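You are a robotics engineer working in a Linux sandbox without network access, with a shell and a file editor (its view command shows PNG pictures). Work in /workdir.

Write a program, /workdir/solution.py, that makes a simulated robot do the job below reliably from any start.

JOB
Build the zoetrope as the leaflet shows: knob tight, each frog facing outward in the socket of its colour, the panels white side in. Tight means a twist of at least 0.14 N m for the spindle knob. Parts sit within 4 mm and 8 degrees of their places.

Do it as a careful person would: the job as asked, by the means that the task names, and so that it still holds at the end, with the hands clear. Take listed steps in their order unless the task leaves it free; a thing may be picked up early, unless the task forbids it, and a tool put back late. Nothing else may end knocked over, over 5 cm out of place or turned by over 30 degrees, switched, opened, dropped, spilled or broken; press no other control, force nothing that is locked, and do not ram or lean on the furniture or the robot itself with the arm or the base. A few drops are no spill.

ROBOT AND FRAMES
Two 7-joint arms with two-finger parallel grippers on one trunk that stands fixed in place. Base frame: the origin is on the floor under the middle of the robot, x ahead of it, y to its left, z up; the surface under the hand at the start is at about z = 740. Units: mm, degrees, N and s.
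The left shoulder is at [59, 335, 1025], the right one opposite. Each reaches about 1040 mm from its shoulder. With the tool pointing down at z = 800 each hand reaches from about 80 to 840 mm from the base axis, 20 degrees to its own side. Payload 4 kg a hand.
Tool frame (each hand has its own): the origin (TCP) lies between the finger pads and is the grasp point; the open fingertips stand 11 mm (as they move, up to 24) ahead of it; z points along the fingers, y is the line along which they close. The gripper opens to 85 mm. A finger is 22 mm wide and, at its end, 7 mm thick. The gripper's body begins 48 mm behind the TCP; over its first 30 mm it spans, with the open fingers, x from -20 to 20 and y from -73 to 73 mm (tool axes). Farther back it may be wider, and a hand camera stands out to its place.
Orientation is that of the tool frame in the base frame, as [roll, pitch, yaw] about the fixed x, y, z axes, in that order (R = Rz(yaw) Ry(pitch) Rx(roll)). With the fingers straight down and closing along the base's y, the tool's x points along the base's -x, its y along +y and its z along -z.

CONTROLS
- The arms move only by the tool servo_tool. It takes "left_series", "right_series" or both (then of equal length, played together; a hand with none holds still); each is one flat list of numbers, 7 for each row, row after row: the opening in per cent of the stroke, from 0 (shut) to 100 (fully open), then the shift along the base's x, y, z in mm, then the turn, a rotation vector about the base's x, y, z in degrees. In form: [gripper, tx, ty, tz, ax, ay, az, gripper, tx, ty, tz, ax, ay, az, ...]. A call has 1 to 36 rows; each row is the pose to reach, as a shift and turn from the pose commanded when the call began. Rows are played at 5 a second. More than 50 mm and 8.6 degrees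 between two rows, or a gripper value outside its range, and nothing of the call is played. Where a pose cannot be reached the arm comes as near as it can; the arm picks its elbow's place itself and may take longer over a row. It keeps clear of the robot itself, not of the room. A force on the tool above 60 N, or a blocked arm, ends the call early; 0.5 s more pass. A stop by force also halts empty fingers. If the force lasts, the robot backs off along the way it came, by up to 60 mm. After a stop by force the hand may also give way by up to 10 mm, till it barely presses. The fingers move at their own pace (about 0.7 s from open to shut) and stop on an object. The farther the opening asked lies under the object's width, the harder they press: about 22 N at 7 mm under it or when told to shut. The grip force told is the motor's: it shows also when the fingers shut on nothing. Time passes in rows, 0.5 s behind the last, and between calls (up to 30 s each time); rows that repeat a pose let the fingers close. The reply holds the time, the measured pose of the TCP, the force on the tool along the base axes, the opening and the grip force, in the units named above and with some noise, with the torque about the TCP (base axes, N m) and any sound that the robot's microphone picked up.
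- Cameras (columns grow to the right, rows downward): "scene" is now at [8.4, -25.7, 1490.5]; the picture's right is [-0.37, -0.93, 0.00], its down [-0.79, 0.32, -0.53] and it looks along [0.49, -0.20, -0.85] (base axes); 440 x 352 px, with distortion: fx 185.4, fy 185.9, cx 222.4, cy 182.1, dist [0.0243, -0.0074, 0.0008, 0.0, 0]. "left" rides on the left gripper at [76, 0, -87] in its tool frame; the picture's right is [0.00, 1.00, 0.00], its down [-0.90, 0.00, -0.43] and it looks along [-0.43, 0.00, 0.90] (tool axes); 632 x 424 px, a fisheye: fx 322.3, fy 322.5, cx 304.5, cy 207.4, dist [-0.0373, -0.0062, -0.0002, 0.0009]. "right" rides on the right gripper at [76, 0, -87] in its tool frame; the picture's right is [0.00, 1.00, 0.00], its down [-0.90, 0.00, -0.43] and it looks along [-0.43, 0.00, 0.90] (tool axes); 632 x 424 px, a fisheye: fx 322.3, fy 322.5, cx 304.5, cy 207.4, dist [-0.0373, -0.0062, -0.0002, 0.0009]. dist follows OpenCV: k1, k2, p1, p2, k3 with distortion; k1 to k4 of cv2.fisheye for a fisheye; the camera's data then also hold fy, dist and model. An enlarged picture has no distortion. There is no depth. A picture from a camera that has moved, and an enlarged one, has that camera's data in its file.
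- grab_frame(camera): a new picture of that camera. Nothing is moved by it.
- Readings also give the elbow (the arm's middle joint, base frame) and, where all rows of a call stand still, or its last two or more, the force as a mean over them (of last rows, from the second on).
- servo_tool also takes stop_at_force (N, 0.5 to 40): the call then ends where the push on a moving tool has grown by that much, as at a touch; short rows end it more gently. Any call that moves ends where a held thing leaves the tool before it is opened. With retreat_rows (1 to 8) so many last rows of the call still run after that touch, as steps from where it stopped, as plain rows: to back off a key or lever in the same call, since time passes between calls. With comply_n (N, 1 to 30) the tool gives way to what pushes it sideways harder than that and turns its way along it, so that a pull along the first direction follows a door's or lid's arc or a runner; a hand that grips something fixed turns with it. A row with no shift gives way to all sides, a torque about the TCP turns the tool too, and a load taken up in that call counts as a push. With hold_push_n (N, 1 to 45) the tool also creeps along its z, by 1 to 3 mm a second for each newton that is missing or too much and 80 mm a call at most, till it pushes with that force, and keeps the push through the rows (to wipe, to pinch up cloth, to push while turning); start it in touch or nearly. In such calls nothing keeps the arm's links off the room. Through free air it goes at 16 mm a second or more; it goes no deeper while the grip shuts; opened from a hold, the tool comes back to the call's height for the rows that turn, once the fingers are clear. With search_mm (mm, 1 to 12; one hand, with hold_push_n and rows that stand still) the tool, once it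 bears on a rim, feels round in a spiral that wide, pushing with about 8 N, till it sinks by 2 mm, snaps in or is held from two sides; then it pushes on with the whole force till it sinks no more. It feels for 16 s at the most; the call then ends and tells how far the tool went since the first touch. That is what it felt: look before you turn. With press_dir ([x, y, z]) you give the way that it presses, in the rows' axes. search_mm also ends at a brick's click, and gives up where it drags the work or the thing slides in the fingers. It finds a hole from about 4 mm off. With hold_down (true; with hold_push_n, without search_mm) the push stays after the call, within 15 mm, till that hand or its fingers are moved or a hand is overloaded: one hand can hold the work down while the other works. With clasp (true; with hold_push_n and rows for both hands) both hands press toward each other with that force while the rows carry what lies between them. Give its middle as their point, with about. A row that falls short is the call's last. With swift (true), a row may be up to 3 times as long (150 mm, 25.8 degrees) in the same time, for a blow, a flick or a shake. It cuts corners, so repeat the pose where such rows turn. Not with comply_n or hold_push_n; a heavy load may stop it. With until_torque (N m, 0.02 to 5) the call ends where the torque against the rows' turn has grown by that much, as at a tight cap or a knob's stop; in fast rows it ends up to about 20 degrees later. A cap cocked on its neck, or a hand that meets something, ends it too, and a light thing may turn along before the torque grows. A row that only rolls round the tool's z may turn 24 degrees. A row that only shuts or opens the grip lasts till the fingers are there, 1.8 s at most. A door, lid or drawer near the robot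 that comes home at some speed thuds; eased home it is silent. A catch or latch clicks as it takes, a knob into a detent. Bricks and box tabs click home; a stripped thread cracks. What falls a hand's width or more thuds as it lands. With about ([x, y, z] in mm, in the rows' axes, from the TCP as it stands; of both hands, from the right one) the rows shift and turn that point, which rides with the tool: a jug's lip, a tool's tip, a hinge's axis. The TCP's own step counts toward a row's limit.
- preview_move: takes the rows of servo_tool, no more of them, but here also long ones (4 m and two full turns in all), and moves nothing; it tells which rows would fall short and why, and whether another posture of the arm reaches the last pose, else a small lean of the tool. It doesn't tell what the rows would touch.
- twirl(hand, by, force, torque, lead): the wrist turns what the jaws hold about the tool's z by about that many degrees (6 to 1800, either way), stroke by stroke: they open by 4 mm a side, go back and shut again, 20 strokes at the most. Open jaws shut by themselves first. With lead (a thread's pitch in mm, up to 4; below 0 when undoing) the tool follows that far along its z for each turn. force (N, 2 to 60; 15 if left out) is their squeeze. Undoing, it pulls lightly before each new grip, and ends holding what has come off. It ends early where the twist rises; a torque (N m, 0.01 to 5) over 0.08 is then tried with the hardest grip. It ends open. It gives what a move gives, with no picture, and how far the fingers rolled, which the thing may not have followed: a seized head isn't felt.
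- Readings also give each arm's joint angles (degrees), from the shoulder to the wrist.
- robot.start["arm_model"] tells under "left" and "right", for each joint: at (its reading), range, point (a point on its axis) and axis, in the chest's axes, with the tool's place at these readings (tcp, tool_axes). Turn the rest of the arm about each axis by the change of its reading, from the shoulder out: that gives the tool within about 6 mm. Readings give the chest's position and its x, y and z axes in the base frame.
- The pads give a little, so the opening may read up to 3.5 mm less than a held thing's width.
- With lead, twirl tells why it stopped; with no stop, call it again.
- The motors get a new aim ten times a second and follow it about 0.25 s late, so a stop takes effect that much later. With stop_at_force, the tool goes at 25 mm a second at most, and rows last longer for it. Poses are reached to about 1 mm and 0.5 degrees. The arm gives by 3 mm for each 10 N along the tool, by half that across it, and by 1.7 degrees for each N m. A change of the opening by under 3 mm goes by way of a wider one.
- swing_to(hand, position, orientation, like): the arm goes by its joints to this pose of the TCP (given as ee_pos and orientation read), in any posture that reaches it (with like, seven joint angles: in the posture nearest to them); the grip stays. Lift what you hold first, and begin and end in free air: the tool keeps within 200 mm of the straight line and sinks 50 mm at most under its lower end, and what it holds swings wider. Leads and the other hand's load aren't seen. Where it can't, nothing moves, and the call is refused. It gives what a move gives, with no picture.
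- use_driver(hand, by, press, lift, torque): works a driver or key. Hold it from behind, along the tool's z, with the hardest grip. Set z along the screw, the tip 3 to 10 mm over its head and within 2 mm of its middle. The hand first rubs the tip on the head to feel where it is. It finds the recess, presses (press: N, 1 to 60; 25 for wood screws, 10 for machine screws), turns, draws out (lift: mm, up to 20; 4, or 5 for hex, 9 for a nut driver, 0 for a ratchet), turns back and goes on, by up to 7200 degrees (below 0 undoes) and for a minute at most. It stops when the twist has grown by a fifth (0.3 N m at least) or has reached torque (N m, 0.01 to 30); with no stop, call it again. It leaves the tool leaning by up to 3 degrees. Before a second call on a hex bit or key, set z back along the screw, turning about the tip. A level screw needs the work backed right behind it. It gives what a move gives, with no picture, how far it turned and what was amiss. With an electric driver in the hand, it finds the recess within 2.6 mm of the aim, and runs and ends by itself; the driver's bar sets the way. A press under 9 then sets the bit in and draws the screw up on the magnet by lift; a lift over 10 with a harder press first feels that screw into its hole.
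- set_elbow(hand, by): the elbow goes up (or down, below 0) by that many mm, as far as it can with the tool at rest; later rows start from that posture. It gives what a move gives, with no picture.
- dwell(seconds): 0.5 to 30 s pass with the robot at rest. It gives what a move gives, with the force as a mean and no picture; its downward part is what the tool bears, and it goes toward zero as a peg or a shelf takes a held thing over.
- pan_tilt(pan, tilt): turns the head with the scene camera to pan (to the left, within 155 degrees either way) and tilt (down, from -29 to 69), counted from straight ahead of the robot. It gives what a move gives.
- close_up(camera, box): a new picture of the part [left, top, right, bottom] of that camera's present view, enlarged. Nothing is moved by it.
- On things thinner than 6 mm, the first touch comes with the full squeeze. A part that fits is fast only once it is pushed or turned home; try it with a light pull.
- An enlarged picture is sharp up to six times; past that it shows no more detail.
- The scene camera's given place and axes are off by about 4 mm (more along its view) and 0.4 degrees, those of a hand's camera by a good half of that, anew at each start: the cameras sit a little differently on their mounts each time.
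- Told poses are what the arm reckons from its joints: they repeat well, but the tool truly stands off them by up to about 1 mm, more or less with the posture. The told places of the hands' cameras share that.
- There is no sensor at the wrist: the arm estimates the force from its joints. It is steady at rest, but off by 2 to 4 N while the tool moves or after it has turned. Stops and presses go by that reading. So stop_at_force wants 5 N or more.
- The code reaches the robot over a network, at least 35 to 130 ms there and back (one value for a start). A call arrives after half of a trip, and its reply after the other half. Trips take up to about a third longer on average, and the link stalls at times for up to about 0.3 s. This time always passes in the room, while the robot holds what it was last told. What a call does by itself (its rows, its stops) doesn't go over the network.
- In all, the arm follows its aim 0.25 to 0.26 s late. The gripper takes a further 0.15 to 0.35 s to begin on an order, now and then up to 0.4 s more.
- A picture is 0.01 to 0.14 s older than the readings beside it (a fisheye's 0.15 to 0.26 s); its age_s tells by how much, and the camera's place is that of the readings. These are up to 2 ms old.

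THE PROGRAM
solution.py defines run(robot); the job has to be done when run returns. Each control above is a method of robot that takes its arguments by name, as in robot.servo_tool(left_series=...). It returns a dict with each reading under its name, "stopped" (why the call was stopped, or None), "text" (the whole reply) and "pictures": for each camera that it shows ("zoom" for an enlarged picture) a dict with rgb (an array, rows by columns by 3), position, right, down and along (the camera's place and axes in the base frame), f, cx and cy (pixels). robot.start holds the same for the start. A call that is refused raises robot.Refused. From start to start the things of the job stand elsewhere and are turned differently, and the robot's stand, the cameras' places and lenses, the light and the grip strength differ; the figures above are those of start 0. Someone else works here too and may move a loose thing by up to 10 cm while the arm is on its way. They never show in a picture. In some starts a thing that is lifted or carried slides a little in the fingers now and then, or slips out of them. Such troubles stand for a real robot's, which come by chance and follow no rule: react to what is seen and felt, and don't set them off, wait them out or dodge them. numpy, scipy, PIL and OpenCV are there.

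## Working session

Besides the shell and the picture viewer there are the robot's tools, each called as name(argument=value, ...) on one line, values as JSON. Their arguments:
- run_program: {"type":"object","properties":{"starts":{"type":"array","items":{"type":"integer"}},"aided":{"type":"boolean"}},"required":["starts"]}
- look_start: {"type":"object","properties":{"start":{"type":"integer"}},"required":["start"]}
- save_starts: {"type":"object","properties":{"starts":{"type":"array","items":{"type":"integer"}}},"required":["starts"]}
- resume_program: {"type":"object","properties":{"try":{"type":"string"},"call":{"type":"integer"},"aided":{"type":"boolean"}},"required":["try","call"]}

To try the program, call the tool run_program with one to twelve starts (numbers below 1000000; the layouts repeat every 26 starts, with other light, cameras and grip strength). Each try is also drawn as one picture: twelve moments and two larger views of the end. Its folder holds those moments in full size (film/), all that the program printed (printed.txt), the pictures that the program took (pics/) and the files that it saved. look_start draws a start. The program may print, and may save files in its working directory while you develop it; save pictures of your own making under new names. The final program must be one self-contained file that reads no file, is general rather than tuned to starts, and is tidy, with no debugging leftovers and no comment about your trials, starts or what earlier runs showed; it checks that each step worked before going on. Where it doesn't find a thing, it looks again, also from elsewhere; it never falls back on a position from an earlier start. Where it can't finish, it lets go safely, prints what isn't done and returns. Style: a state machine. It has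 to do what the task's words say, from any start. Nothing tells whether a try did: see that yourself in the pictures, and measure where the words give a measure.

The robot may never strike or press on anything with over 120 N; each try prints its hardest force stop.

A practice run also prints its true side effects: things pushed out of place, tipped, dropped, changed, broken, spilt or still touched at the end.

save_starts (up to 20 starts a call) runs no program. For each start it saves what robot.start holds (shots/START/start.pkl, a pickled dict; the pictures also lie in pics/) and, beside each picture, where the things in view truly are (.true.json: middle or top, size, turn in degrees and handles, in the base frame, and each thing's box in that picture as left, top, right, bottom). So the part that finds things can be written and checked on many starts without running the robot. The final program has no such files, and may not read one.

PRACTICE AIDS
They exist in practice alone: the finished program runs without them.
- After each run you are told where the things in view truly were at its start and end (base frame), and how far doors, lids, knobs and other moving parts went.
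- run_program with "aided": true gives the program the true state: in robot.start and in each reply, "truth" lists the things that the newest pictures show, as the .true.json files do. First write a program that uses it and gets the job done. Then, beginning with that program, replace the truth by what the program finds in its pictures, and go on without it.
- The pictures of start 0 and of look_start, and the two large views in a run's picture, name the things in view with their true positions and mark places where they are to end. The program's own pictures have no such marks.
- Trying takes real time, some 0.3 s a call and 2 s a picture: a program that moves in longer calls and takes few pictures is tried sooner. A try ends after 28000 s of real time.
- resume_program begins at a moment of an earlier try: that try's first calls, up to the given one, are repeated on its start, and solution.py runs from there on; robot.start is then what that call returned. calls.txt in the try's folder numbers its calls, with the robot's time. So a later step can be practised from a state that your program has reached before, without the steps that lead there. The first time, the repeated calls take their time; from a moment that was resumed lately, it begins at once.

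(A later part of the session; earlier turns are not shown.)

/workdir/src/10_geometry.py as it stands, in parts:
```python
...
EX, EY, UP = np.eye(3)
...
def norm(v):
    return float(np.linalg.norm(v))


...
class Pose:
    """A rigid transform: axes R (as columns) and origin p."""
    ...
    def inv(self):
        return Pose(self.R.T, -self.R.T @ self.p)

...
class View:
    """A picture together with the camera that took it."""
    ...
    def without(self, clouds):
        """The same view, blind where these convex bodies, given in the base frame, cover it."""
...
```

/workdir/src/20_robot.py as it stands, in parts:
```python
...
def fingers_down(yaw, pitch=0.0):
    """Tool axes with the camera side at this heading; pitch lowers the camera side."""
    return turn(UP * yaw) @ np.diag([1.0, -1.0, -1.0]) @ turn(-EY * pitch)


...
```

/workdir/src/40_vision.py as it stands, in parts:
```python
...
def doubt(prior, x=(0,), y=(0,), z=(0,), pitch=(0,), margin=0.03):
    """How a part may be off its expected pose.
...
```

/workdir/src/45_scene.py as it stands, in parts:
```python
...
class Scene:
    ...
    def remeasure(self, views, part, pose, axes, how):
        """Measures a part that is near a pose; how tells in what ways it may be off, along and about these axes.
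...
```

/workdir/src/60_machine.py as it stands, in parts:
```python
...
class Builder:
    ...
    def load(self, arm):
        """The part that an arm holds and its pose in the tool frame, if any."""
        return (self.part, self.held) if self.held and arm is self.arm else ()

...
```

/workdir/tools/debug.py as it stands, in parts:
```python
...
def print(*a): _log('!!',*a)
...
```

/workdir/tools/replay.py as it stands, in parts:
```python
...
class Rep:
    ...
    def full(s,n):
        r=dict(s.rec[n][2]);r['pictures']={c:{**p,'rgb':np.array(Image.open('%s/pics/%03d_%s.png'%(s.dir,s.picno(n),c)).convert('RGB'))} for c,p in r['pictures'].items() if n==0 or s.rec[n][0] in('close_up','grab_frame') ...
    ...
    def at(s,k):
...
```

View /workdir/pics/a.png

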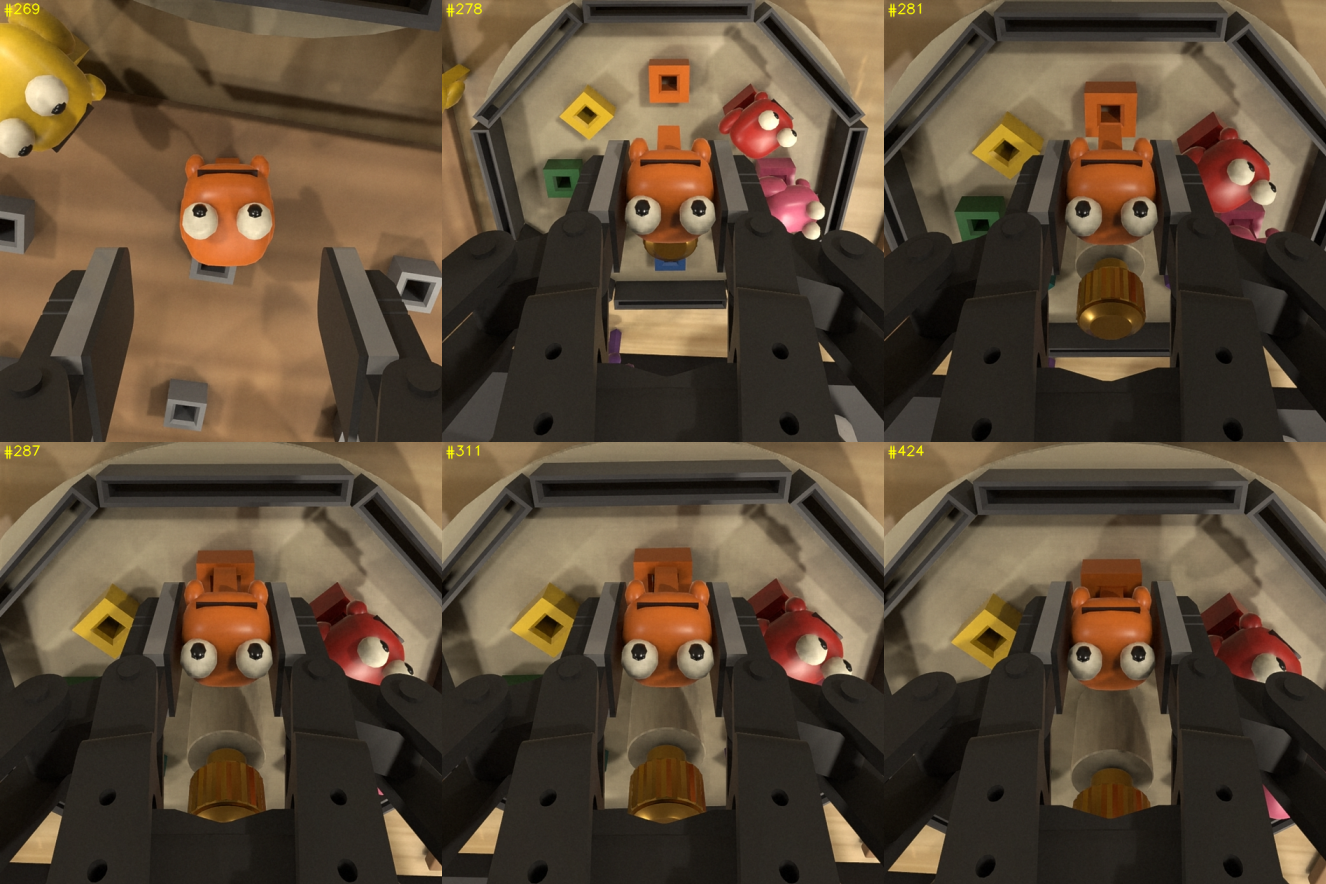

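```bash
cd /workdir && sed -n 1,250p src/40_vision.py; grep -n "def fit_pose" -A62 src/10_geometry.py; cat tools/slides.py
```

```text
# --------------------------------------------------------------------------
# Finding things in pictures
# --------------------------------------------------------------------------

NOTHING = Fit(None, 0.0)


def best_fit(fits):
    return max(fits, key=lambda fit: fit.merit, default=NOTHING)


def distinct(poses, count, distance, angle):
    """The first so many poses that differ from each other by this distance or this angle."""
    chosen = []
    for pose in poses:
        if all(np.greater(pose.gap(other), (distance, angle)).any() for other in chosen):
            chosen.append(pose)
        if len(chosen) == count:
            break
    return chosen


def mount_error(view, tool, width):
    """The hand camera's offset from its told place, from how it sees the open fingers."""
    view.pose = view.told
    edges = np.concatenate([finger_edges(side, width) for side in (-1, 1)])
    tip, inner = tip_ahead(width), width / 2
    outline = np.array([(11, 6.5, -6), (11, 6.5, -10), (9.7, 4.5, -1.65), (9.7, 2, -1.65), (4, 0, 0), (-2, 0, 0),
                        (-11, 0, -8), (-11, 0, -14), (-11, 0, -20)]) + (0, inner, tip)
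    core = np.array([4.0, inner, tip - 18])
    shifts = block(*[np.arange(-7.5, 7.6, 0.75)] * 3)
    brightness = np.log(view.smooth.sum(2) + 30)
    contrast = 0
    for side in (-1, 1):
        at = view.project(tool(outline * (1, side, 1) + shifts[:, None]))
        inward = 2.5 * unit(view.project(tool(core * (1, side, 1) + shifts[:, None])) - at)
        step = view.sample(at - inward, brightness) - view.sample(at + inward, brightness)
        contrast = contrast + np.minimum(abs(step), 0.4).sum(1)
    starts = distinct((tool @ Pose(p=shift) for shift in shifts[np.argsort(-contrast)]), 12, 2.0, 1.0)
    prior = (0.01, 0.01, 0.01, 0.6, 0.6, 0.6)
    seen, share = best_fit(fit_pose([view], lambda *_: edges, start, (1.2, 0.8, 0.6), prior) for start in starts)
    return Fit(view.told.inv() @ tool @ seen.inv() @ view.told, share)


def find_fixture(view, thing, xs, ys, yaws):
    """Where on the table, within these ranges, a thing that stands flat is."""
    pose = hunt(view, thing.lines, np.arange(*xs, 5.0), np.arange(*ys, 5.0), yaws, TABLE)
    return fit_pose([view], thing.edges, pose, (5, 3, 1.5), LEVEL if len(yaws) > 1 else ROUND)


def wood_like(view, sample, others):
    """The mask of pixels whose tint is nearer to that at the sample points than to those at the others."""
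    tint = cv2.GaussianBlur(view.tints, (0, 0), 2.0)
    known = [np.median(view.sample(view.project(points), tint), 0) for points in [sample, *others]] + [(0, 0)]
    return np.argmin([np.linalg.norm(tint - value, axis=2) for value in known], 0) == 0


SOCKET_TOPS = np.array([socket(rectangle(8.3, 8.3, 11, 2, 2)[:, 0]) for socket in Platter.SOCKETS])


def socket_merit(view, pose):
    """How much of the sockets' tops has the right colour, if the platter has this pose."""
    return np.mean([view.sample(at, coloured(view, colour)) * view.shows(at)
                    for colour, at in zip(COLOURS, view.project(pose(SOCKET_TOPS)))])


def find_platter(view, height, near=None):
    """The rough pose of a platter that stands level at this height, from the ring of coloured sockets."""
    masks = [coloured(view, colour) for colour in COLOURS]
    seeds = [] if near is None else [(np.r_[near[:2], height], np.zeros(3))]
    for mask, top in zip(masks, SOCKET_TOPS):
        seeds += [(blob.place, top.mean(0)) for blob in blobs(view, mask, height + top[0, 2], 60)[:8]]
    if not seeds:
        return NOTHING
    places, anchors = np.array(seeds).transpose(1, 0, 2)
    blur = 1.5 * view.scale(places[0])
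    masks = [cv2.GaussianBlur(mask.astype(np.float32), (0, 0), min(blur, 8.0)) for mask in masks]
    best = NOTHING
    for yaw in np.arange(0, 360, 1.5):
        spin = Pose.upright((0, 0, 0), yaw)
        centres = places - spin(anchors)
        merit = np.mean([view.sample(at, mask) * view.shows(at) for mask, at in zip(
            masks, view.project(centres[None, :, None] + spin(SOCKET_TOPS)[:, None]))], (0, 2))
        if merit.max() > best.merit:
            best = Fit(spin.shifted(centres[merit.argmax()]), merit.max())
    return best


def lean_platter(views, pose):
    """A rough pose of the platter, shifted and tilted until its sockets are at the patches of their colours."""
    middles = np.array([socket(UP * 7) for socket in Platter.SOCKETS])
    seen = []
    for view, (colour, middle) in itertools.product(views, zip(COLOURS, middles)):
        patches = [centroid(blob.mask) for blob in blobs(view, coloured(view, colour), pose(middle)[2], 250)]
        seen += [(view, middle, patch, view.scale(pose(middle))) for patch in patches
                 if norm(view.on_level(patch, pose(middle)[2]) - pose(middle)) < 30]

    def residuals(step):
        return np.ravel([(view.project(pose.nudged(step)(middle)) - patch) / scale for view, middle, patch, scale in seen])

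    if len(seen) < 6:
        return pose
    return pose.nudged(solve(residuals, solve(residuals, np.zeros(6), 6, 10.0, FREE), 8, 2.0, FREE))


class Sighting:
    """A frog in one view: what speaks, pixel by pixel, for its skin and for its eyes.

    lookalikes are convex bodies of the frog's colour, given in the base frame.
    """

    RADIUS, COARSE = 72.0, 0.6

    def __init__(self, view, frog, point, lookalikes):
        self.frog, self.lookalikes = frog, lookalikes
        self.scale = float(np.clip(view.scale(point), 1.5, 4.0))
        self.view = view = view.around(point, self.RADIUS, self.scale)
        shown = view.shows(view.grid, 0)
        self.telling = view.without(lookalikes).blind == 0
        own = cv2.morphologyEx(coloured(view, *frog.tints) * shown, cv2.MORPH_OPEN, disc(1.2 * self.scale))
        count, labels, _, centres = cv2.connectedComponentsWithStats(cv2.dilate(own, disc(4 * self.scale)))
        off = np.linalg.norm(centres - view.centre, axis=1) / self.scale
        skin = (own * np.where(self.telling, 1.0, 0.3)).astype(np.float32)
        weights = np.bincount(labels.ravel(), skin.ravel(), count) * np.exp(-np.nan_to_num(off / 35) ** 2)
        self.mask = own * (labels == weights.argmax())
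        self.skin = skin * self.mask
        self.area = (self.mask * self.telling).sum() / self.scale ** 2
        self.centre = centroid(self.skin)
        self.purity = (self.skin * coloured(view, frog.colour)).sum() / (self.skin.sum() + 1)

        pallor = view.smooth.min(2)
        pale = pallor > 1.25 * cv2.morphologyEx(pallor, cv2.MORPH_OPEN, disc(13 * self.scale)) + 12
        pale &= coloured(view, "plain") > 0
        filled = cv2.morphologyEx(self.mask, cv2.MORPH_CLOSE, disc(3 * self.scale))
        unknown = (pale | (filled > 0) | (coloured(view, *COLOURS) > 0) | (view.smooth.max(2) < 30))
        self.evidence = np.dstack([np.zeros(pale.shape), np.where(self.mask, self.skin, np.where(unknown, -0.2, -1.0)),
                                   np.where(pale, 1.5, np.where(self.mask, -1.0, -0.4))]).astype(np.float32)
        self.evidence[~shown] = 0

    def sketch_merits(self, turns, places):
        """How well the frog's balls cover the evidence at each of many poses."""
        body, shrink = self.frog.body, self.COARSE / self.scale
        evidence = cv2.resize(self.evidence, None, fx=shrink, fy=shrink, interpolation=cv2.INTER_AREA)
        centres = body[:, :3] @ turns.transpose(0, 2, 1) + places[:, None]
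        pixels = np.round(((self.view.project(centres) + 0.5) * shrink - 0.5) * 16).astype(int).tolist()
        radii = np.round((body[:, 3] * self.COARSE - 0.3) * 16).astype(int).tolist()
        orders = np.argsort(-(centres @ self.view.pose.R[:, 2] - 0.5 * body[:, 3]), 1).tolist()
        merits = []
        for at, order in zip(pixels, orders):
            sketch = np.zeros(evidence.shape[:2] + (1,), np.uint8)
            for k in order:
                cv2.circle(sketch, at[k], radii[k], 1 + (k >= len(body) - 2), -1, cv2.LINE_8, 4)
            merits.append(np.take_along_axis(evidence, sketch, 2).sum())
        return np.array(merits) / self.COARSE ** 2 / (self.area + 100)

    def merit(self, pose):
        """How well the frog at this pose covers the evidence; about 1 at best."""
        frog, view = self.frog, self.view
        image = np.zeros(self.mask.shape + (1,), np.uint8)
        for cloud in frog.skin:
            Outline(cloud, pose, view).fill(image)
        eyes = np.concatenate(frog.eyes)
        for pixel in view.project(pose(eyes[~frog.behind_trunk(eyes, pose.inv()(view.pose.p))])):
            cv2.circle(image, np.round(pixel).astype(int).tolist(), round(0.6 * self.scale), 2, -1)
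        to_explain = self.skin[self.telling | (image[..., 0] > 0)].sum() + (image == 2).sum()
        return np.take_along_axis(self.evidence, image, 2).sum() / (to_explain + 1.0) * min(1.0, 0.6 + self.purity)


def refine_frog(sightings, pose, reaches, prior, frame=None, strictness=0.0):
    """Fits a frog to the outline of its colour, then to the edges; strictness is the weight of these in the merit."""
    frog, lookalikes = sightings[0].frog, sightings[0].lookalikes
    masks, views = zip(*((seen.view.showing(seen.mask), seen.view) for seen in sightings))
    pose, _ = fit_pose(masks, functools.partial(frog.skin_edges, lookalikes=lookalikes), pose, reaches, prior, frame)
    pose, share = fit_pose(views, functools.partial(frog.edges, lookalikes=lookalikes), pose, (1.5, 0.8), prior, frame)
    return Fit(pose, np.mean([seen.merit(pose) for seen in sightings]) + strictness * (share - 0.85))


STANDING_TURNS = np.array([turn(UP * yaw) for yaw in range(0, 360, 10)])
FALLEN_TURNS = np.array([turn(unit(np.cross(UP, axis)) * angle_between(UP, axis)) @ turn(UP * roll)
                         for axis in globe(130) if axis[2] < 0.85 for roll in range(0, 360, 30)])


def find_frog(sightings, ground=None):
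    """The pose of a frog, however it stands or lies. With one sighting only, it is taken to rest on the ground."""
    if min(seen.area for seen in sightings) < 60:
        return NOTHING
    frog = sightings[0].frog
    weights = frog.body[:-2, 3] ** 2
    middle = weights @ frog.body[:-2, :3] / weights.sum()

    def best_of(turns, count, prior):
        if len(sightings) > 1:
            centres = meeting_point([seen.view for seen in sightings], [seen.centre for seen in sightings])
        else:
            heights = ((middle - frog.body[:, :3]) @ turns[:, 2].T + frog.body[:, 3:]).max(0)
            centres = sightings[0].view.on_level(sightings[0].centre, ground + heights)
        places = centres - turns @ middle
        merits = sum(seen.sketch_merits(turns, places) for seen in sightings)
        starts = distinct((Pose(turns[k], places[k]) for k in np.argsort(-merits)), count, np.inf, 38)
        return best_fit(refine_frog(sightings, pose, (6, 4, 2.5), prior) for pose in starts)

    standing = best_of(STANDING_TURNS, 3, STANDING if len(sightings) > 1 else LEVEL)
    if standing.merit > 0.8:
        return standing
    prior = FREE if len(sightings) > 1 else STIFF
    fallen = best_of(FALLEN_TURNS, 6, prior)
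    for angle in (22, 12):
        starts = [fallen.pose.swung(axis * angle, middle) for axis in (EX, -EX, EY, -EY, UP, -UP)]
        fallen = best_fit([fallen] + [refine_frog(sightings, pose, (4, 3, 2), prior) for pose in starts])
    return fallen if fallen.merit > standing.merit + 0.05 else standing


KNOB_TURNS = [turn(EX * 180)] + [turn(UP * yaw) @ turn(EX * tilt) for yaw in range(0, 360, 30) for tilt in (58, 75, 90)]


def knob_likeness(view, knob, pose):
    """Whether a knob at this pose would be of brass, with a dark bore and an even cap; 1 at best."""
    brass = view.sample(view.project(pose(knob.middle + 11 * globe(90))), coloured(view, "brass")).mean()
    above = unit(pose.inv()(view.pose.p))[2]
    inner, outer = (view.sample(view.project(pose(arc(radius, knob.HEIGHT * (above > 0), 24)[:, 0]))).sum(1)
                    for radius in (2.0, 5.8))
    bore = np.percentile(inner, 25) < 0.45 * np.median(outer)
    return min(1.0, 0.4 + 2 * brass) * (1.0 if abs(above) < 0.5 or bore == (above < 0) else 0.5)


def knob_views(views, point):
    return [view.around(point, 45, float(np.clip(view.scale(point), 2.0, 4.0))) for view in views]


def find_knob(views, knob, point, ground=None):
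    """The pose of the knob seen near a point. With one view only, it is taken to rest on the ground."""
    views = knob_views(views, point)
    rim = arc(15, 0, 40)
    centres = []
    for view in views:
        facing = Pose(view.pose.R, view.pose.p + norm(point - view.pose.p) * view.pose.R[:, 2])
        x, y, z = facing.p
        found = hunt(view, placed(Pose(facing.R), rim), x + np.arange(-25, 25), y + np.arange(-25, 25), [0], z)
        centres.append(view.project(found.p))
    middle = meeting_point(views, centres) if ground is None else views[0].on_level(centres[0], ground + knob.middle[2])

    def refine(pose, prior, frame=None):
        pose, share = fit_pose(views, knob.edges, pose, (3, 2, 1.5, 1), prior, frame, tolerance=0.5)
        return Fit(pose, share * np.mean([knob_likeness(view, knob, pose) for view in views]))

    standing = refine(Pose(p=middle - knob.middle), (0, 0, 0.1, 30, 30, 30) if ground is None else ROUND)
    if standing.merit > 0.8:
        return standing
    fallen = best_fit(refine(Pose(axes, middle - axes @ knob.middle), (FREE if ground is None else STIFF)[:5] + (30,))
                      for axes in KNOB_TURNS)
381:def fit_pose(views, edges, pose, reaches, prior=FREE, frame=None, tolerance=0.3):
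382-    """Refines the pose of a rigid thing. edges(pose, view) gives its edges in its own frame.
383-
384-    prior tells how firmly it is held along and about the axes of frame, else of its own.
385-    """
386-    frame = frame or pose
387-    inside = frame.inv() @ pose
388-    step, share = np.zeros(6), 0.0
389-    for reach in reaches:
390-        own = {view: placed(inside, edges(frame.nudged(step) @ inside, view)) for view in views}
391-        seen = [view for view in views if len(own[view])]
392-        if not seen:
393-            return Fit(pose, 0.0)
394-        step, share = fit_edges(seen, lambda x, view: placed(frame.nudged(x), own[view]), step, reach, prior, tolerance)
395-    return Fit(frame.nudged(step) @ inside, share)
396-
397-
398-def hunt(view, lines, xs, ys, yaws, z):
399-    """The upright pose, of those on a grid, at which these edges run best along edges in the view."""
400-    logs = cv2.GaussianBlur(np.log(view.smooth + 30), (0, 0), 1.0)
401-    slopes = cv2.Sobel(logs, -1, 1, 0) + 1j * cv2.Sobel(logs, -1, 0, 1)
402-    field = -(slopes ** 2).sum(2) / ((abs(slopes) ** 2).sum(2) + 0.08)
403-    field = cv2.GaussianBlur(np.dstack([field.real, field.imag]).astype(np.float32), (0, 0), 2.0)
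404-    places = block(xs, ys, [z])
405-    best = []
406-    for yaw in yaws:
407-        edges = placed(Pose.upright((0, 0, 0), yaw), lines)
408-        at = view.project(places[:, None] + edges[:, 0])
409-        along = unit(view.project(places[:, None] + edges.sum(1)) - at) @ [1, 1j]
410-        merit = (view.sample(at, field) @ [1, -1j] * along ** 2 * view.shows(at)).real.mean(1)
411-        best.append((merit.max(), yaw, places[merit.argmax()]))
412-    _, yaw, place = max(best)
413-    return Pose.upright(place, yaw)
414-
415-
416-def solid(xs, ys, zs, rounding=0.0, frame=Pose()):
417-    """A box with rounded upright edges, as one row: axes, middle, half sizes, rounding."""
418-    spans = np.array([xs, ys, zs], float)
419-    return np.r_[frame.R.ravel(), frame(spans.mean(1)), np.ptp(spans, axis=1) / 2, rounding][None]
420-
421-
422-def post(radius, low, high):
423-    return solid((-radius, radius), (-radius, radius), (low, high), radius)
424-
425-
426-def moved(pose, solids):
427-    axes = pose.R @ solids[:, :9].reshape(-1, 3, 3)
428-    return np.c_[axes.reshape(-1, 9), pose(solids[:, 9:12]), solids[:, 12:]]
429-
430-
431-def distances(solids, points):
432-    """How far each point is from each solid; below 0 it is inside."""
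433-    local = (points[None] - solids[:, None, 9:12]) @ solids[:, :9].reshape(-1, 3, 3)
434-    rounding = solids[:, None, 15]
435-    x, y, z = np.moveaxis(np.abs(local) - solids[:, None, 12:15], -1, 0)
436-
437-    def corner(a, b):
438-        return np.hypot(np.maximum(a, 0), np.maximum(b, 0)) + np.minimum(np.maximum(a, b), 0)
439-
440-    return corner(corner(x + rounding, y + rounding) - rounding, z)
441-
442-
443-def balls(xs, ys, zs, radius):
"""slides.py RUN: truth of the held part in the tool frame, per hold"""
from replay import *
import re
def holds(R):
    rd=dict(R.rec[0][2]);sn={};cur=None;out=[]
    for k,(name,n,s) in enumerate(R.snaps): sn[n+1]=(k,name,s)
    last={};st=None
    for i,x in enumerate(R.rec):
        if i in sn: st=sn[i]
        if i==0 or not isinstance(x[2],dict): continue
        r=x[2]
        if x[0] not in('close_up','grab_frame','preview_move'):
            rd.update(r)
            if r.get('stopped') and 'left the tool' in r['stopped']: out.append(('DROP',st[0],st[1],st[2]['part'],rd['time'],rd[st[2]['arm']+'_ee_pos'],r.get('sound')))
        if x[0]=='close_up' and r.get('truth') and st[1] in('PICK','CARRY','SET_ASIDE','HAND_OVER') and st[2]['part']!='knob':
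            a=x[1]['camera']
            if a=='scene': continue
            T=Pose(Rotation.from_euler('xyz',rd[a+'_orientation'],degrees=True).as_matrix(),rd[a+'_ee_pos'])
            kind=st[2]['part'].split()[0 if 'frog' not in st[2]['part'] else 1]
            c=[t for t in r['truth'] if kind in t['name']]
            if not c or not st[2]['held']: continue
            t=min(c,key=lambda t:norm(T.inv()(t['centre'])-(0,0,54*(kind=='panel'))))
            H=T@Pose(*st[2]['held']);exp=H(UP*t['size'][2]/2)
            out.append(('H',st[0],st[1],st[2]['part'],rd['time'],(t['centre']-exp)@T.R,t['tilt'],round(H.tilt),t['size']))
    return out
if __name__=='__main__':
  for d in sorted(glob.glob('/workdir/runs/%03d_*'%int(sys.argv[1]))):
    s=int(d.split('start')[1]);seen=set();n=0
    for o in holds(Rep(int(sys.argv[1]),s)):
        if o[0]=='DROP': print(s,*o);continue
        if o[1] in seen: continue
        if norm(o[5])>3 or abs(o[6]-o[7])>2: print(s,*o);seen.add(o[1])
```

```bash
cd /workdir && grep -n "IN_HAND\|^ASKEW\|^OFFERED\|^SEATED\|^AT_REST\|^FREE\|^MEASURED\|^LOOSE\|^ON_SP" src/*.py | head -20; sed -n 322,380p src/10_geometry.py; grep -n "def refit" -A22 src/40_vision.py; cd tools; for r in 20 21 22 24; do python3 slides.py $r | cut -c1-150; done
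```

```text
src/10_geometry.py:378:FREE = (0.02,) * 6
src/40_vision.py:371:IN_HAND = doubt((2.5, 1.5, 0.4, 1.0, 0.3, 1.0), z=(0, 5, -5, 10, 15), pitch=range(-12, 13, 3))
src/40_vision.py:372:AT_REST = doubt((0.1, 0.1, 4.0, 2.0, 2.0, 0.3), x=(0, -2.5, 2.5), y=(0, -2.5, 2.5))
src/40_vision.py:373:SEATED = doubt((1.5, 1.5, 0.3, 0.5, 0.5, 0.1), x=(0, -2.5, 2.5), z=(0, -5, -10, -15), margin=0.12)
src/40_vision.py:374:MEASURED = doubt((1.5, 1.5, 1.5, 2.0, 2.0, 0.5))
src/40_vision.py:375:ON_SPINDLE = doubt((0, 0, 1, 30, 30, 0), x=range(-4, 5, 2), y=range(-4, 5, 2))
src/40_vision.py:376:LOOSE = doubt(FREE, x=(0, -2.5, 2.5), y=(0, -2.5, 2.5), z=(0, -5, 5))
src/40_vision.py:377:OFFERED = doubt((0.3, 0.3, 0.3, 0.1, 0.1, 0.1), x=(0, -4, 4), y=(0, -4, 4))
src/40_vision.py:378:ASKEW = Doubt((0.1,) * 6, sorted(np.random.default_rng(1).normal(0, (3, 1.5, 4, 5, 18, 3), (36, 6)), key=norm), 0.02)
src/60_machine.py:136:        seen = self.look_at_part(arm, arm.pose @ self.held, IN_HAND)
    slope = np.linalg.norm(profile[:, 2:] - profile[:, :-2], axis=2)
    inner, offsets = slope[:, 1:-1], steps[2:-2]
    peaks = (inner >= slope[:, :-2]) & (inner >= slope[:, 2:]) & (inner > floor)
    merit = peaks * np.sqrt(inner) * np.exp(-0.7 * (offsets / reach) ** 2)
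    rows, best = np.arange(len(at)), merit.argmax(1)
    before, peak, after = (slope[rows, best + i] for i in range(3))
    shift = offsets[best] + np.clip(0.25 * (after - before) / (2 * peak - before - after + 1e-6), -0.5, 0.5)
    found = (merit[rows, best] > 0) & view.shows(at, 3 + reach)
    return at + shift[:, None] * normal, normal, found


def solve(residuals, start, rounds=4, soft=None, prior=None):
    """Gauss-Newton fit. Residuals past soft count less; prior holds values near zero."""
    x = np.array(start, float)
    stiffness = np.zeros(len(x)) if prior is None else np.asarray(prior, float) ** 2
    for _ in range(rounds):
        r = residuals(x)
        J = np.stack([(residuals(x + 0.02 * e) - r) / 0.02 for e in np.eye(len(x))], 1)
        weight = np.ones(len(r)) if soft is None else 1 / (1 + (r / soft) ** 2) ** 1.5
        normal = J.T @ (J * weight[:, None]) + np.diag(stiffness + 1e-6)
        step = np.linalg.solve(normal, -J.T @ (r * weight) - stiffness * x)
        x += step
        if np.abs(step).max() < 0.003:
            break
    return x


def fit_edges(views, model, start, reach, prior, tolerance):
    """Fits the values x of model(x, view), a set of edges, to the edges within reach (mm) in the views.

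    Returns the values and the share of the model's edges that then lie within the tolerance.
    """
    matches, shown = [], 0
    for view in views:
        edges = model(start, view)
        scale = view.scale(edges[:, 0].mean(0))
        matches.append((view, scale) + find_edges(view, edges, max(2.0, reach * scale)))
        shown += view.shows(view.project(edges[:, 0]), 3 + reach * scale).sum()

    def residuals(values):
        return np.concatenate([((view.project(model(values, view)[ok, 0]) - pixels[ok]) * normal[ok]).sum(1) / scale
                               for view, scale, pixels, normal, ok in matches])

    if sum(match[4].sum() for match in matches) < 2 * len(start) + 2:
        return start, 0.0
    grain = 0.7 / min(match[1] for match in matches)
    x = solve(residuals, start, 4, max(grain, reach * 0.4), prior)
    return x, float((np.abs(residuals(x)) < max(tolerance, grain)).sum() / max(shown, 1))


Fit = namedtuple("Fit", "pose merit")

ROUND = (0, 0, 30, 30, 30, 30)
LEVEL = (0, 0, 30, 30, 30, 0)
STANDING = (0, 0, 0.1, 30, 30, 0)
STIFF = (0.3, 0.3, 0.3, 0.1, 0.1, 0.1)
FREE = (0.02,) * 6


381:def refit(refine, pose, frame, how):
382-    """The best that refine makes of a pose from the offsets of a doubt, in this frame; nearer ones are preferred."""
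383-    best = Fit(pose, 0.0)
384-    for start in how.starts:
385-        there = frame.nudged(start)
386-        fit = refine(there @ frame.inv() @ pose, prior=how.prior, frame=there)
387-        best = fit if fit.merit > best.merit + how.margin else best
388-        if best.merit > 0.92:
389-            break
390-    return best
0 H 28 CARRY pink frog 497.5 [-36.4 -45.   65.2] 0 0 [29.0, 33.0, 43.0]
0 H 135 CARRY panel 7 1156.4 [ 8.   1.1 -2.8] 7 0 [76.0, 4.0, 100.0]
0 H 138 CARRY panel 7 1174.3 [ 4.5  1.3 -2.2] 3 0 [76.0, 4.0, 100.0]
0 H 141 SET_ASIDE panel 7 1196.3 [ 4.6  0.3 -3.1] 3 0 [76.0, 4.0, 100.0]
0 H 146 CARRY panel 8 1225.0 [-90.1  51.3  50.5] 0 0 [76.0, 4.0, 100.0]
0 H 149 CARRY panel 8 1242.9 [-93.8  51.   44.8] 0 0 [76.0, 4.0, 100.0]
0 H 152 CARRY panel 8 1260.4 [-91.6  51.4  46.9] 0 0 [76.0, 4.0, 100.0]
0 H 155 SET_ASIDE panel 8 1283.3 [ -5.5 -39.5  15.1] 14 0 [76.0, 4.0, 100.0]
0 H 157 CARRY panel 8 1295.9 [-95.2  51.3  42.2] 0 0 [76.0, 4.0, 100.0]
15 H 21 CARRY pink frog 418.8 [-48.8 116.2 109. ] 0 0 [29.0, 32.0, 75.0]
15 H 135 CARRY panel 6 1112.1 [ 6.4 -0.1 -1.9] 5 0 [76.0, 4.0, 100.0]
15 H 146 CARRY panel 8 1179.3 [-90.2 -51.3  50.1] 0 0 [76.0, 4.0, 100.0]
20 H 28 CARRY pink frog 614.5 [65.4 66.9 70.9] 0 0 [29.0, 32.0, 53.0]
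20 DROP 42 CARRY purple frog 707.8 [250.0, 176.5, 831.3] None
24 H 33 CARRY pink frog 495.2 [-19.3 -47.7  71.8] 0 0 [29.0, 33.0, 43.0]
4 DROP 11 CARRY platter 151.6 [579.5, -134.7, 885.7] None
4 H 68 CARRY blue frog 859.8 [-1.1  0.9  3.2] 2 0 [29.0, 34.0, 72.0]
4 H 71 CARRY blue frog 879.5 [2.6 0.4 5.8] 13 0 [29.0, 34.0, 72.0]
5 H 38 CARRY purple frog 636.3 [ 2.9 -0.6 -0.8] 0 0 [29.0, 35.0, 60.0]
5 H 54 CARRY pink frog 766.6 [ 22.4 -45.8  71.9] 0 0 [29.0, 35.0, 60.0]
1 H 9 HAND_OVER teal frog 120.0 [ 11.   35.6 116.8] 44 83 [29.0, 33.0, 79.0]
18 H 12 HAND_OVER blue frog 139.1 [  9.8  35.1 114.1] 44 150 [29.0, 34.0, 72.0]
23 DROP 6 HAND_OVER yellow frog 99.4 [470.9, 88.8, 1005.7] None
23 H 13 HAND_OVER yellow frog 162.6 [-20.2  35.4 107.4] 38 48 [29.0, 32.0, 65.0]
24 H 12 HAND_OVER orange frog 162.5 [-19.2  33.2 100.9] 40 34 [29.0, 32.0, 53.0]
24 H 28 HAND_OVER green frog 318.5 [-15.1  34.6 117.2] 70 159 [29.0, 32.0, 75.0]
24 H 35 HAND_OVER teal frog 409.8 [  9.5  35.8 115.5] 70 20 [29.0, 33.0, 79.0]
24 H 42 HAND_OVER purple frog 495.7 [ 14.3  34.3 110.7] 44 30 [29.0, 35.0, 60.0]
4 H 12 HAND_OVER pink frog 125.0 [ 194.6    7.8 -128.8] 0 104 [29.0, 33.0, 79.0]
4 H 13 CARRY pink frog 149.3 [-211.4   25.3  -47.6] 0 89 [29.0, 32.0, 65.0]
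4 H 14 SET_ASIDE pink frog 165.4 [ 93.2 -57.8  44.4] 0 0 [29.0, 33.0, 79.0]
5 H 6 HAND_OVER red frog 119.9 [-2.8 35.  85. ] 89 103 [29.0, 33.0, 43.0]
1 H 43 CARRY pink frog 549.3 [18.4 45.9 71.9] 0 0 [29.0, 33.0, 43.0]
1 H 85 HAND_OVER teal frog 850.1 [ -9.5  33.4 118. ] 43 83 [29.0, 33.0, 79.0]
1 H 158 CARRY panel 8 1376.4 [-58.5  50.4  86.7] 0 0 [76.0, 4.0, 100.0]
10 H 46 CARRY pink frog 560.6 [-19.7 -48.   72.8] 0 0 [29.0, 33.0, 43.0]
10 H 97 CARRY panel 1 879.4 [ 0.7 -1.   7.1] 0 0 [76.0, 4.0, 100.0]
10 H 132 CARRY panel 6 1090.5 [-0.7  0.5  7.1] 0 0 [76.0, 4.0, 100.0]
10 H 146 CARRY panel 8 1179.0 [-57.5 -50.4  85.8] 0 0 [76.0, 4.0, 100.0]
12 H 21 CARRY pink frog 422.8 [236.6   1.3 109.8] 0 0 [29.0, 33.0, 79.0]
12 H 54 CARRY yellow frog 717.9 [-2.6 -0.7  3.8] 5 0 [29.0, 32.0, 65.0]
12 H 140 CARRY panel 8 1298.4 [-59.   50.2  86.5] 0 0 [76.0, 4.0, 100.0]
16 H 22 CARRY pink frog 423.4 [ -10.5 -134.   109.1] 0 0 [29.0, 32.0, 53.0]
16 H 160 CARRY panel 8 1234.2 [-59.2 -51.8  85.9] 0 0 [76.0, 4.0, 100.0]
18 H 33 CARRY pink frog 558.9 [19.  47.1 72.2] 0 0 [29.0, 33.0, 43.0]
18 H 40 CARRY orange frog 599.7 [ 2.9  0.4 -0.7] 0 0 [29.0, 32.0, 53.0]
18 H 78 HAND_OVER blue frog 890.4 [  8.2  35.2 104.4] 85 75 [29.0, 34.0, 72.0]
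18 H 142 CARRY panel 8 1370.0 [-75.3 -50.   72.1] 0 1 [76.0, 4.0, 100.0]
20 H 21 CARRY pink frog 520.5 [-95.7 131.2  98.6] 0 0 [29.0, 32.0, 65.0]
20 H 38 CARRY yellow frog 686.8 [-0.5  0.1  5.9] 1 0 [29.0, 32.0, 65.0]
20 H 41 CARRY yellow frog 738.8 [-0.8  0.5  6.4] 0 0 [29.0, 32.0, 65.0]
20 H 44 SET_ASIDE yellow frog 794.3 [0.1 0.2 5. ] 3 0 [29.0, 32.0, 65.0]
20 H 103 CARRY panel 2 1173.3 [ 0.9 -0.  10.7] 0 0 [76.0, 4.0, 100.0]
20 H 154 SET_ASIDE panel 8 1459.4 [-303.4  -47.7   79.1] 2 0 [76.0, 4.0, 100.0]
20 H 167 SET_ASIDE panel 8 1496.9 [-303.5  -49.    75.5] 2 0 [76.0, 4.0, 100.0]
23 H 16 CARRY platter 194.0 [ 2.6  0.1 17.7] 1 1 [238.0, 238.0, 40.0]
23 DROP 23 SET_ASIDE knob 234.3 [294.3, -444.8, 859.9] None
24 H 51 CARRY pink frog 642.2 [-17.8 -47.5  72.7] 0 0 [29.0, 33.0, 43.0]
24 H 65 HAND_OVER orange frog 752.1 [-22.   35.7 105.5] 69 160 [29.0, 32.0, 53.0]
24 H 69 CARRY orange frog 849.7 [-0.4 -0.2 -3.9] 11 0 [29.0, 32.0, 53.0]
24 H 72 CARRY orange frog 914.5 [ 0.5  0.2 -5.3] 14 0 [29.0, 32.0, 53.0]
24 H 100 HAND_OVER green frog 1106.1 [-18.7  34.9 116.6] 44 45 [29.0, 32.0, 75.0]
24 H 108 HAND_OVER purple frog 1209.6 [ 13.6  35.6 110.3] 44 30 [29.0, 35.0, 60.0]
24 H 116 HAND_OVER teal frog 1307.6 [-12.7  35.5 113.8] 70 159 [29.0, 33.0, 79.0]
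24 H 176 CARRY panel 7 1802.2 [ 3.1 -0.4 -2.7] 3 0 [76.0, 4.0, 100.0]
24 H 183 CARRY panel 8 1851.2 [-58.7 -49.5  84.9] 0 0 [76.0, 4.0, 100.0]
4 DROP 33 CARRY orange frog 559.0 [582.1, 361.2, 926.2] None
4 H 56 CARRY orange frog 742.2 [1.1 0.7 0.5] 7 0 [29.0, 32.0, 53.0]
4 H 70 HAND_OVER pink frog 836.5 [141.2 -62.4  -7.4] 0 104 [29.0, 35.0, 60.0]
4 H 71 CARRY pink frog 877.4 [-19.2  45.6  72. ] 0 0 [29.0, 35.0, 60.0]
4 DROP 84 PICK blue frog 994.9 [387.0, 332.8, 831.7] None
4 H 119 CARRY panel 4 1353.6 [-0.8 -0.4  3.6] 1 0 [76.0, 4.0, 100.0]
4 H 133 CARRY panel 6 1449.7 [-0.8 -0.1  6.1] 1 0 [76.0, 4.0, 100.0]
4 H 140 CARRY panel 7 1518.3 [-0.7  0.6  3. ] 3 0 [76.0, 4.0, 100.0]
4 H 149 CARRY panel 8 1582.5 [-75.4 -50.9  72.1] 0 0 [76.0, 4.0, 100.0]
5 H 31 CARRY pink frog 602.5 [  -5.9 -127.8  129.3] 0 0 [29.0, 35.0, 60.0]
5 H 34 CARRY pink frog 670.6 [  -9.7 -127.6  130.3] 0 0 [29.0, 35.0, 60.0]
5 H 62 HAND_OVER red frog 917.4 [-9.  34.9 87.4] 89 67 [29.0, 33.0, 43.0]
5 DROP 98 CARRY panel 1 1204.8 [373.7, -176.5, 954.5] None
5 H 140 CARRY panel 7 1483.8 [2.1 0.8 8.2] 1 0 [76.0, 4.0, 100.0]
5 H 150 CARRY panel 8 1539.0 [-57.3 -49.1  85.2] 2 0 [76.0, 4.0, 100.0]
78 H 35 CARRY pink frog 539.9 [-45.8  21.5  71.7] 0 0 [29.0, 33.0, 43.0]
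78 H 133 CARRY panel 8 1247.5 [-38.5 -51.2  96. ] 0 0 [76.0, 4.0, 100.0]
79 H 33 CARRY pink frog 525.1 [20.2 47.  72.6] 0 0 [29.0, 33.0, 43.0]
79 H 111 CARRY panel 8 1076.2 [-75.1 -50.   71.7] 0 0 [76.0, 4.0, 100.0]
80 H 6 CARRY platter 107.5 [ 0.3  0.1 15.7] 0 0 [238.0, 238.0, 40.0]
80 H 90 CARRY pink frog 1030.3 [ 20.1 -45.5  71.1] 0 0 [29.0, 35.0, 60.0]
80 H 130 CARRY panel 8 1307.6 [76.6 50.2 72.2] 0 0 [76.0, 4.0, 100.0]
80 H 137 CARRY panel 7 1351.5 [ 1.   0.6 13.3] 0 0 [76.0, 4.0, 100.0]
80 H 144 CARRY panel 6 1396.6 [-0.2 -0.9  5.2] 1 0 [76.0, 4.0, 100.0]
80 H 158 CARRY panel 4 1489.1 [ 0.4  0.2 14.2] 0 0 [76.0, 4.0, 100.0]
81 H 28 CARRY pink frog 467.7 [19.8 46.6 72.7] 0 0 [29.0, 33.0, 43.0]
81 H 35 CARRY purple frog 511.2 [ 3.6 -0.9  0.3] 0 0 [29.0, 35.0, 60.0]
81 H 88 CARRY panel 8 958.4 [ 26.7 299.1  97.9] 0 0 [76.0, 4.0, 100.0]
81 H 123 CARRY panel 3 1207.4 [ 0.3 -0.1  3.4] 0 0 [76.0, 4.0, 100.0]
82 H 47 CARRY purple frog 631.1 [3.1 0.  0.2] 0 0 [29.0, 35.0, 60.0]
82 H 77 CARRY pink frog 863.5 [-20.8  45.9  71.7] 0 0 [29.0, 35.0, 60.0]
82 H 86 CARRY panel 8 909.5 [-196.7  217.4  100.6] 0 0 [76.0, 4.0, 100.0]
83 H 58 CARRY pink frog 807.9 [ 20.9 -46.8  71.4] 0 1 [29.0, 35.0, 60.0]
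83 H 139 CARRY panel 8 1436.1 [-75.4 -49.8  71.9] 0 0 [76.0, 4.0, 100.0]
84 DROP 35 CARRY pink frog 553.2 [610.9, 114.8, 892.8] None
84 H 72 CARRY pink frog 846.7 [-19.9  44.4  72.2] 0 0 [29.0, 35.0, 60.0]
84 DROP 79 OFFER blue frog 895.2 [503.4, 175.0, 881.4] None
84 DROP 86 OFFER blue frog 937.6 [555.0, 171.3, 889.3] None
84 H 95 CARRY blue frog 1017.5 [ 1.8 -0.4 -2.8] 0 0 [29.0, 34.0, 72.0]
84 H 104 CARRY panel 8 1078.4 [ -81.9 -263.7   98.4] 0 0 [76.0, 4.0, 100.0]
84 DROP 118 CARRY panel 6 1159.2 [552.7, 335.7, 967.3] None
85 H 26 CARRY pink frog 501.5 [-203.4  -56.8  106.9] 0 0 [29.0, 32.0, 65.0]
85 H 40 CARRY orange frog 625.7 [ 4.7  0.1 -1.2] 2 0 [29.0, 32.0, 53.0]
85 H 43 CARRY orange frog 689.2 [ 5.2  0.  -2.8] 1 0 [29.0, 32.0, 53.0]
85 H 46 CARRY orange frog 752.3 [ 5.1 -0.2 -3.2] 2 0 [29.0, 32.0, 53.0]
85 H 49 SET_ASIDE orange frog 819.1 [ 4.3 -0.3 -2.8] 2 0 [29.0, 32.0, 53.0]
85 H 133 CARRY panel 7 1386.3 [ 1.  -0.5 13. ] 0 0 [76.0, 4.0, 100.0]
85 H 140 CARRY panel 8 1427.4 [-74.4 -49.4  71.5] 0 0 [76.0, 4.0, 100.0]
86 H 28 CARRY pink frog 463.3 [65.9 66.3 71.8] 0 0 [29.0, 32.0, 53.0]
86 H 107 CARRY panel 8 1085.3 [ 106.2 -126.6   72.4] 0 0 [76.0, 4.0, 100.0]
87 H 35 CARRY pink frog 533.0 [37.7 45.8 65.6] 0 0 [29.0, 33.0, 43.0]
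87 H 79 CARRY panel 8 827.2 [-165.5 -234.    98.7] 0 0 [76.0, 4.0, 100.0]
88 H 46 CARRY pink frog 626.5 [-19.9 -46.2  72.7] 0 0 [29.0, 33.0, 43.0]
88 H 156 CARRY panel 8 1377.1 [-58.9 -49.1  85.1] 2 0 [76.0, 4.0, 100.0]
89 H 33 CARRY pink frog 505.3 [19.5 47.5 71.6] 0 0 [29.0, 33.0, 43.0]
89 H 107 CARRY panel 8 1064.0 [-107.3 -125.9   71.2] 0 0 [76.0, 4.0, 100.0]
```

```bash
cd /workdir/tools && cat > h1.py <<'E'
"""in-hand frog fits against truth, for several priors"""
from replay import *
import lib,copy
lib._log=lambda *a:None
HOW={'old':doubt((2.5, 1.5, 0.4, 1.0, 0.3, 1.0), z=(0, 5, -5, 10, 15), pitch=range(-12, 13, 3)),
 'x1':doubt((1.0, 1.5, 0.4, 1.0, 0.3, 1.0), z=(0, 5, -5, 10, 15), pitch=range(-12, 13, 3)),
 'x.4':doubt((0.4, 1.5, 0.4, 1.0, 0.3, 1.0), z=(0, 5, -5, 10, 15), pitch=range(-12, 13, 3))}
out=[]
for d in sum((sorted(glob.glob('/workdir/runs/%03d_*'%int(r))) for r in sys.argv[2:]),[]):
    run,s=int(d.split('/')[-1][:3]),int(d.split('start')[1]);R=Rep(run,s);seen=set()
    for k,(name,n,sn) in enumerate(R.snaps[:-1]):
        if name!='CARRY' or 'frog' not in sn['part'] or 'pink' in sn['part'] or R.snaps[k-1][0] not in('PICK','TAKE_OVER','HAND_OVER'): continue
        b,_=R.at(k);arm,part=b.arm,b.part;pics=[]
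        for i in range(n+1,R.snaps[k+1][1]+1):
            x=R.rec[i]
            if x[0]=='servo_tool' and isinstance(x[2],dict): b.rig.reading.update(x[2])
            if x[0]=='close_up': pics.append((View(R.full(i)['pictures']['zoom'],arm.camera.error,arm.camera.cast).without(arm.clouds),arm.pose,x[2].get('truth')))
        if len(pics)!=4 or not pics[1][2]: continue
        pts=np.concatenate(part.clouds);mid=(pts.min(0)+pts.max(0))/2
        pl=[t for t in pics[2][2] if 'platter' in t['name']];pe=Pose(*R.snaps[k+1][2]['things']['platter'][0])(UP*20)-pl[0]['centre']
        res={}
        for nm,how in HOW.items():
            held=b.held
            for v,T,tr in pics[1::2]:
                pose,m=b.scene.remeasure([v],part,T@held,fingers_down(T.yaw),how);held=T.inv()@pose
                t=min((t for t in tr if 'frog' in t['name']),key=lambda t:norm(pose(mid)-t['centre']))
                e=(pose(mid)-t['centre']-pe)@fingers_down(T.yaw)
            res[nm]=np.r_[e,m,pose.tilt-t['tilt']]
        e0=((T@b.held)(mid)-t['centre']-pe)@fingers_down(T.yaw)
        out.append((run,s,k,part.colour,e0,res))
pickle.dump(out,open(sys.argv[1],'wb'))
E
(python3 h1.py /tmp/h1a.pkl 24 & python3 h1.py /tmp/h1b.pkl 22 20; wait) 2>&1 | tail -5
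cat > h2.py <<'E'
import pickle,numpy as np
np.set_printoptions(precision=1,suppress=True,linewidth=200)
o=pickle.load(open('/tmp/h1a.pkl','rb'))+pickle.load(open('/tmp/h1b.pkl','rb'));o=[x for x in o if abs(x[4]).max()<25];print(len(o))
E=np.array([x[4] for x in o]);print('prior',E.mean(0),E.std(0).round(2).tolist())
for nm in o[0][5]:
    E=np.array([x[5][nm] for x in o]);print(nm,E.mean(0).round(2).tolist(),E.std(0).round(2).tolist(),(abs(E[:,0])>1.75).sum(),(abs(E[:,0])>2.5).sum())
for c in sorted({x[3] for x in o}):
    print(c,np.median([x[4] for x in o if x[3]==c],0),*[np.median([x[5][nm][:3] for x in o if x[3]==c],0) for nm in o[0][5]])
for x in o:
    if max(abs(r[0]) for r in x[5].values())>2: print(*x[:5],*[str(r[[0,2,4]])+'%.2f'%r[3] for r in x[5].values()])
E
python3 h2.py
```

```text
Still running in the background as job /tmp/bash_jobs.1000/be90b46c41ce (pid 10011).
```

```bash
cat /tmp/bash_jobs.1000/be90b46c41ce/std{out,err}
```

```text
175
prior [-0.3 -0.1  0.5] [0.82, 0.74, 0.71]
old [-0.31, -0.04, 0.15, 0.94, 0.05] [0.78, 0.51, 0.72, 0.08, 1.04] 4 2
x1 [-0.33, -0.04, 0.15, 0.95, -0.04] [0.64, 0.51, 0.55, 0.08, 0.62] 4 0
x.4 [-0.25, -0.04, 0.09, 0.95, -0.01] [0.61, 0.51, 0.52, 0.08, 0.57] 1 0
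blue [-0.4 -0.1  0.5] [-0.4 -0.   0.1] [-0.3 -0.   0.2] [-0.1 -0.1  0.2]
green [ 0.2 -0.1  0.5] [-0.1 -0.1  0.4] [-0.2 -0.1  0.4] [-0.1 -0.1  0.4]
orange [-0.3  0.   0.5] [-0.3  0.  -0.2] [-0.2  0.  -0.1] [-0.  -0.  -0.2]
purple [-0.3 -0.1  0.4] [-0.3 -0.2  0.2] [-0.5 -0.2  0.1] [-0.5 -0.2  0.3]
red [-0.6 -0.1  0.7] [-0.6 -0.1  0.2] [-0.6 -0.1  0.3] [-0.4 -0.1  0.3]
teal [-0.2  0.1  0.5] [-0.2 -0.   0.1] [-0.  -0.   0.1] [ 0.  -0.  -0.1]
yellow [-0.5  0.2  0.6] [-0.5  0.   0.2] [-0.4  0.   0.1] [-0.4  0.  -0. ]
24 81 35 purple [-2.4  0.9  0.2] [-2.2  1.6  0.8]1.00 [-1.9  1.3  0.8]1.02 [-1.6  1.   0.7]1.04
24 81 44 orange [ 1.7 -0.6  1.7] [ 3.1 -1.8  9.8]0.76 [-0.2 -0.7 -0.8]0.81 [-1.3  0.6  0.1]0.89
24 81 60 yellow [-1.9  0.9  0.7] [-2.   0.6 -0.1]0.87 [-1.5  0.3  0.1]0.87 [ 0.4 -0.8 -0.3]0.91
24 85 40 orange [-3.7  0.1  1.9] [-3.7  3.9  1.8]0.89 [-1.6  2.2  1.3]0.93 [0.4 0.5 0.4]0.97
```

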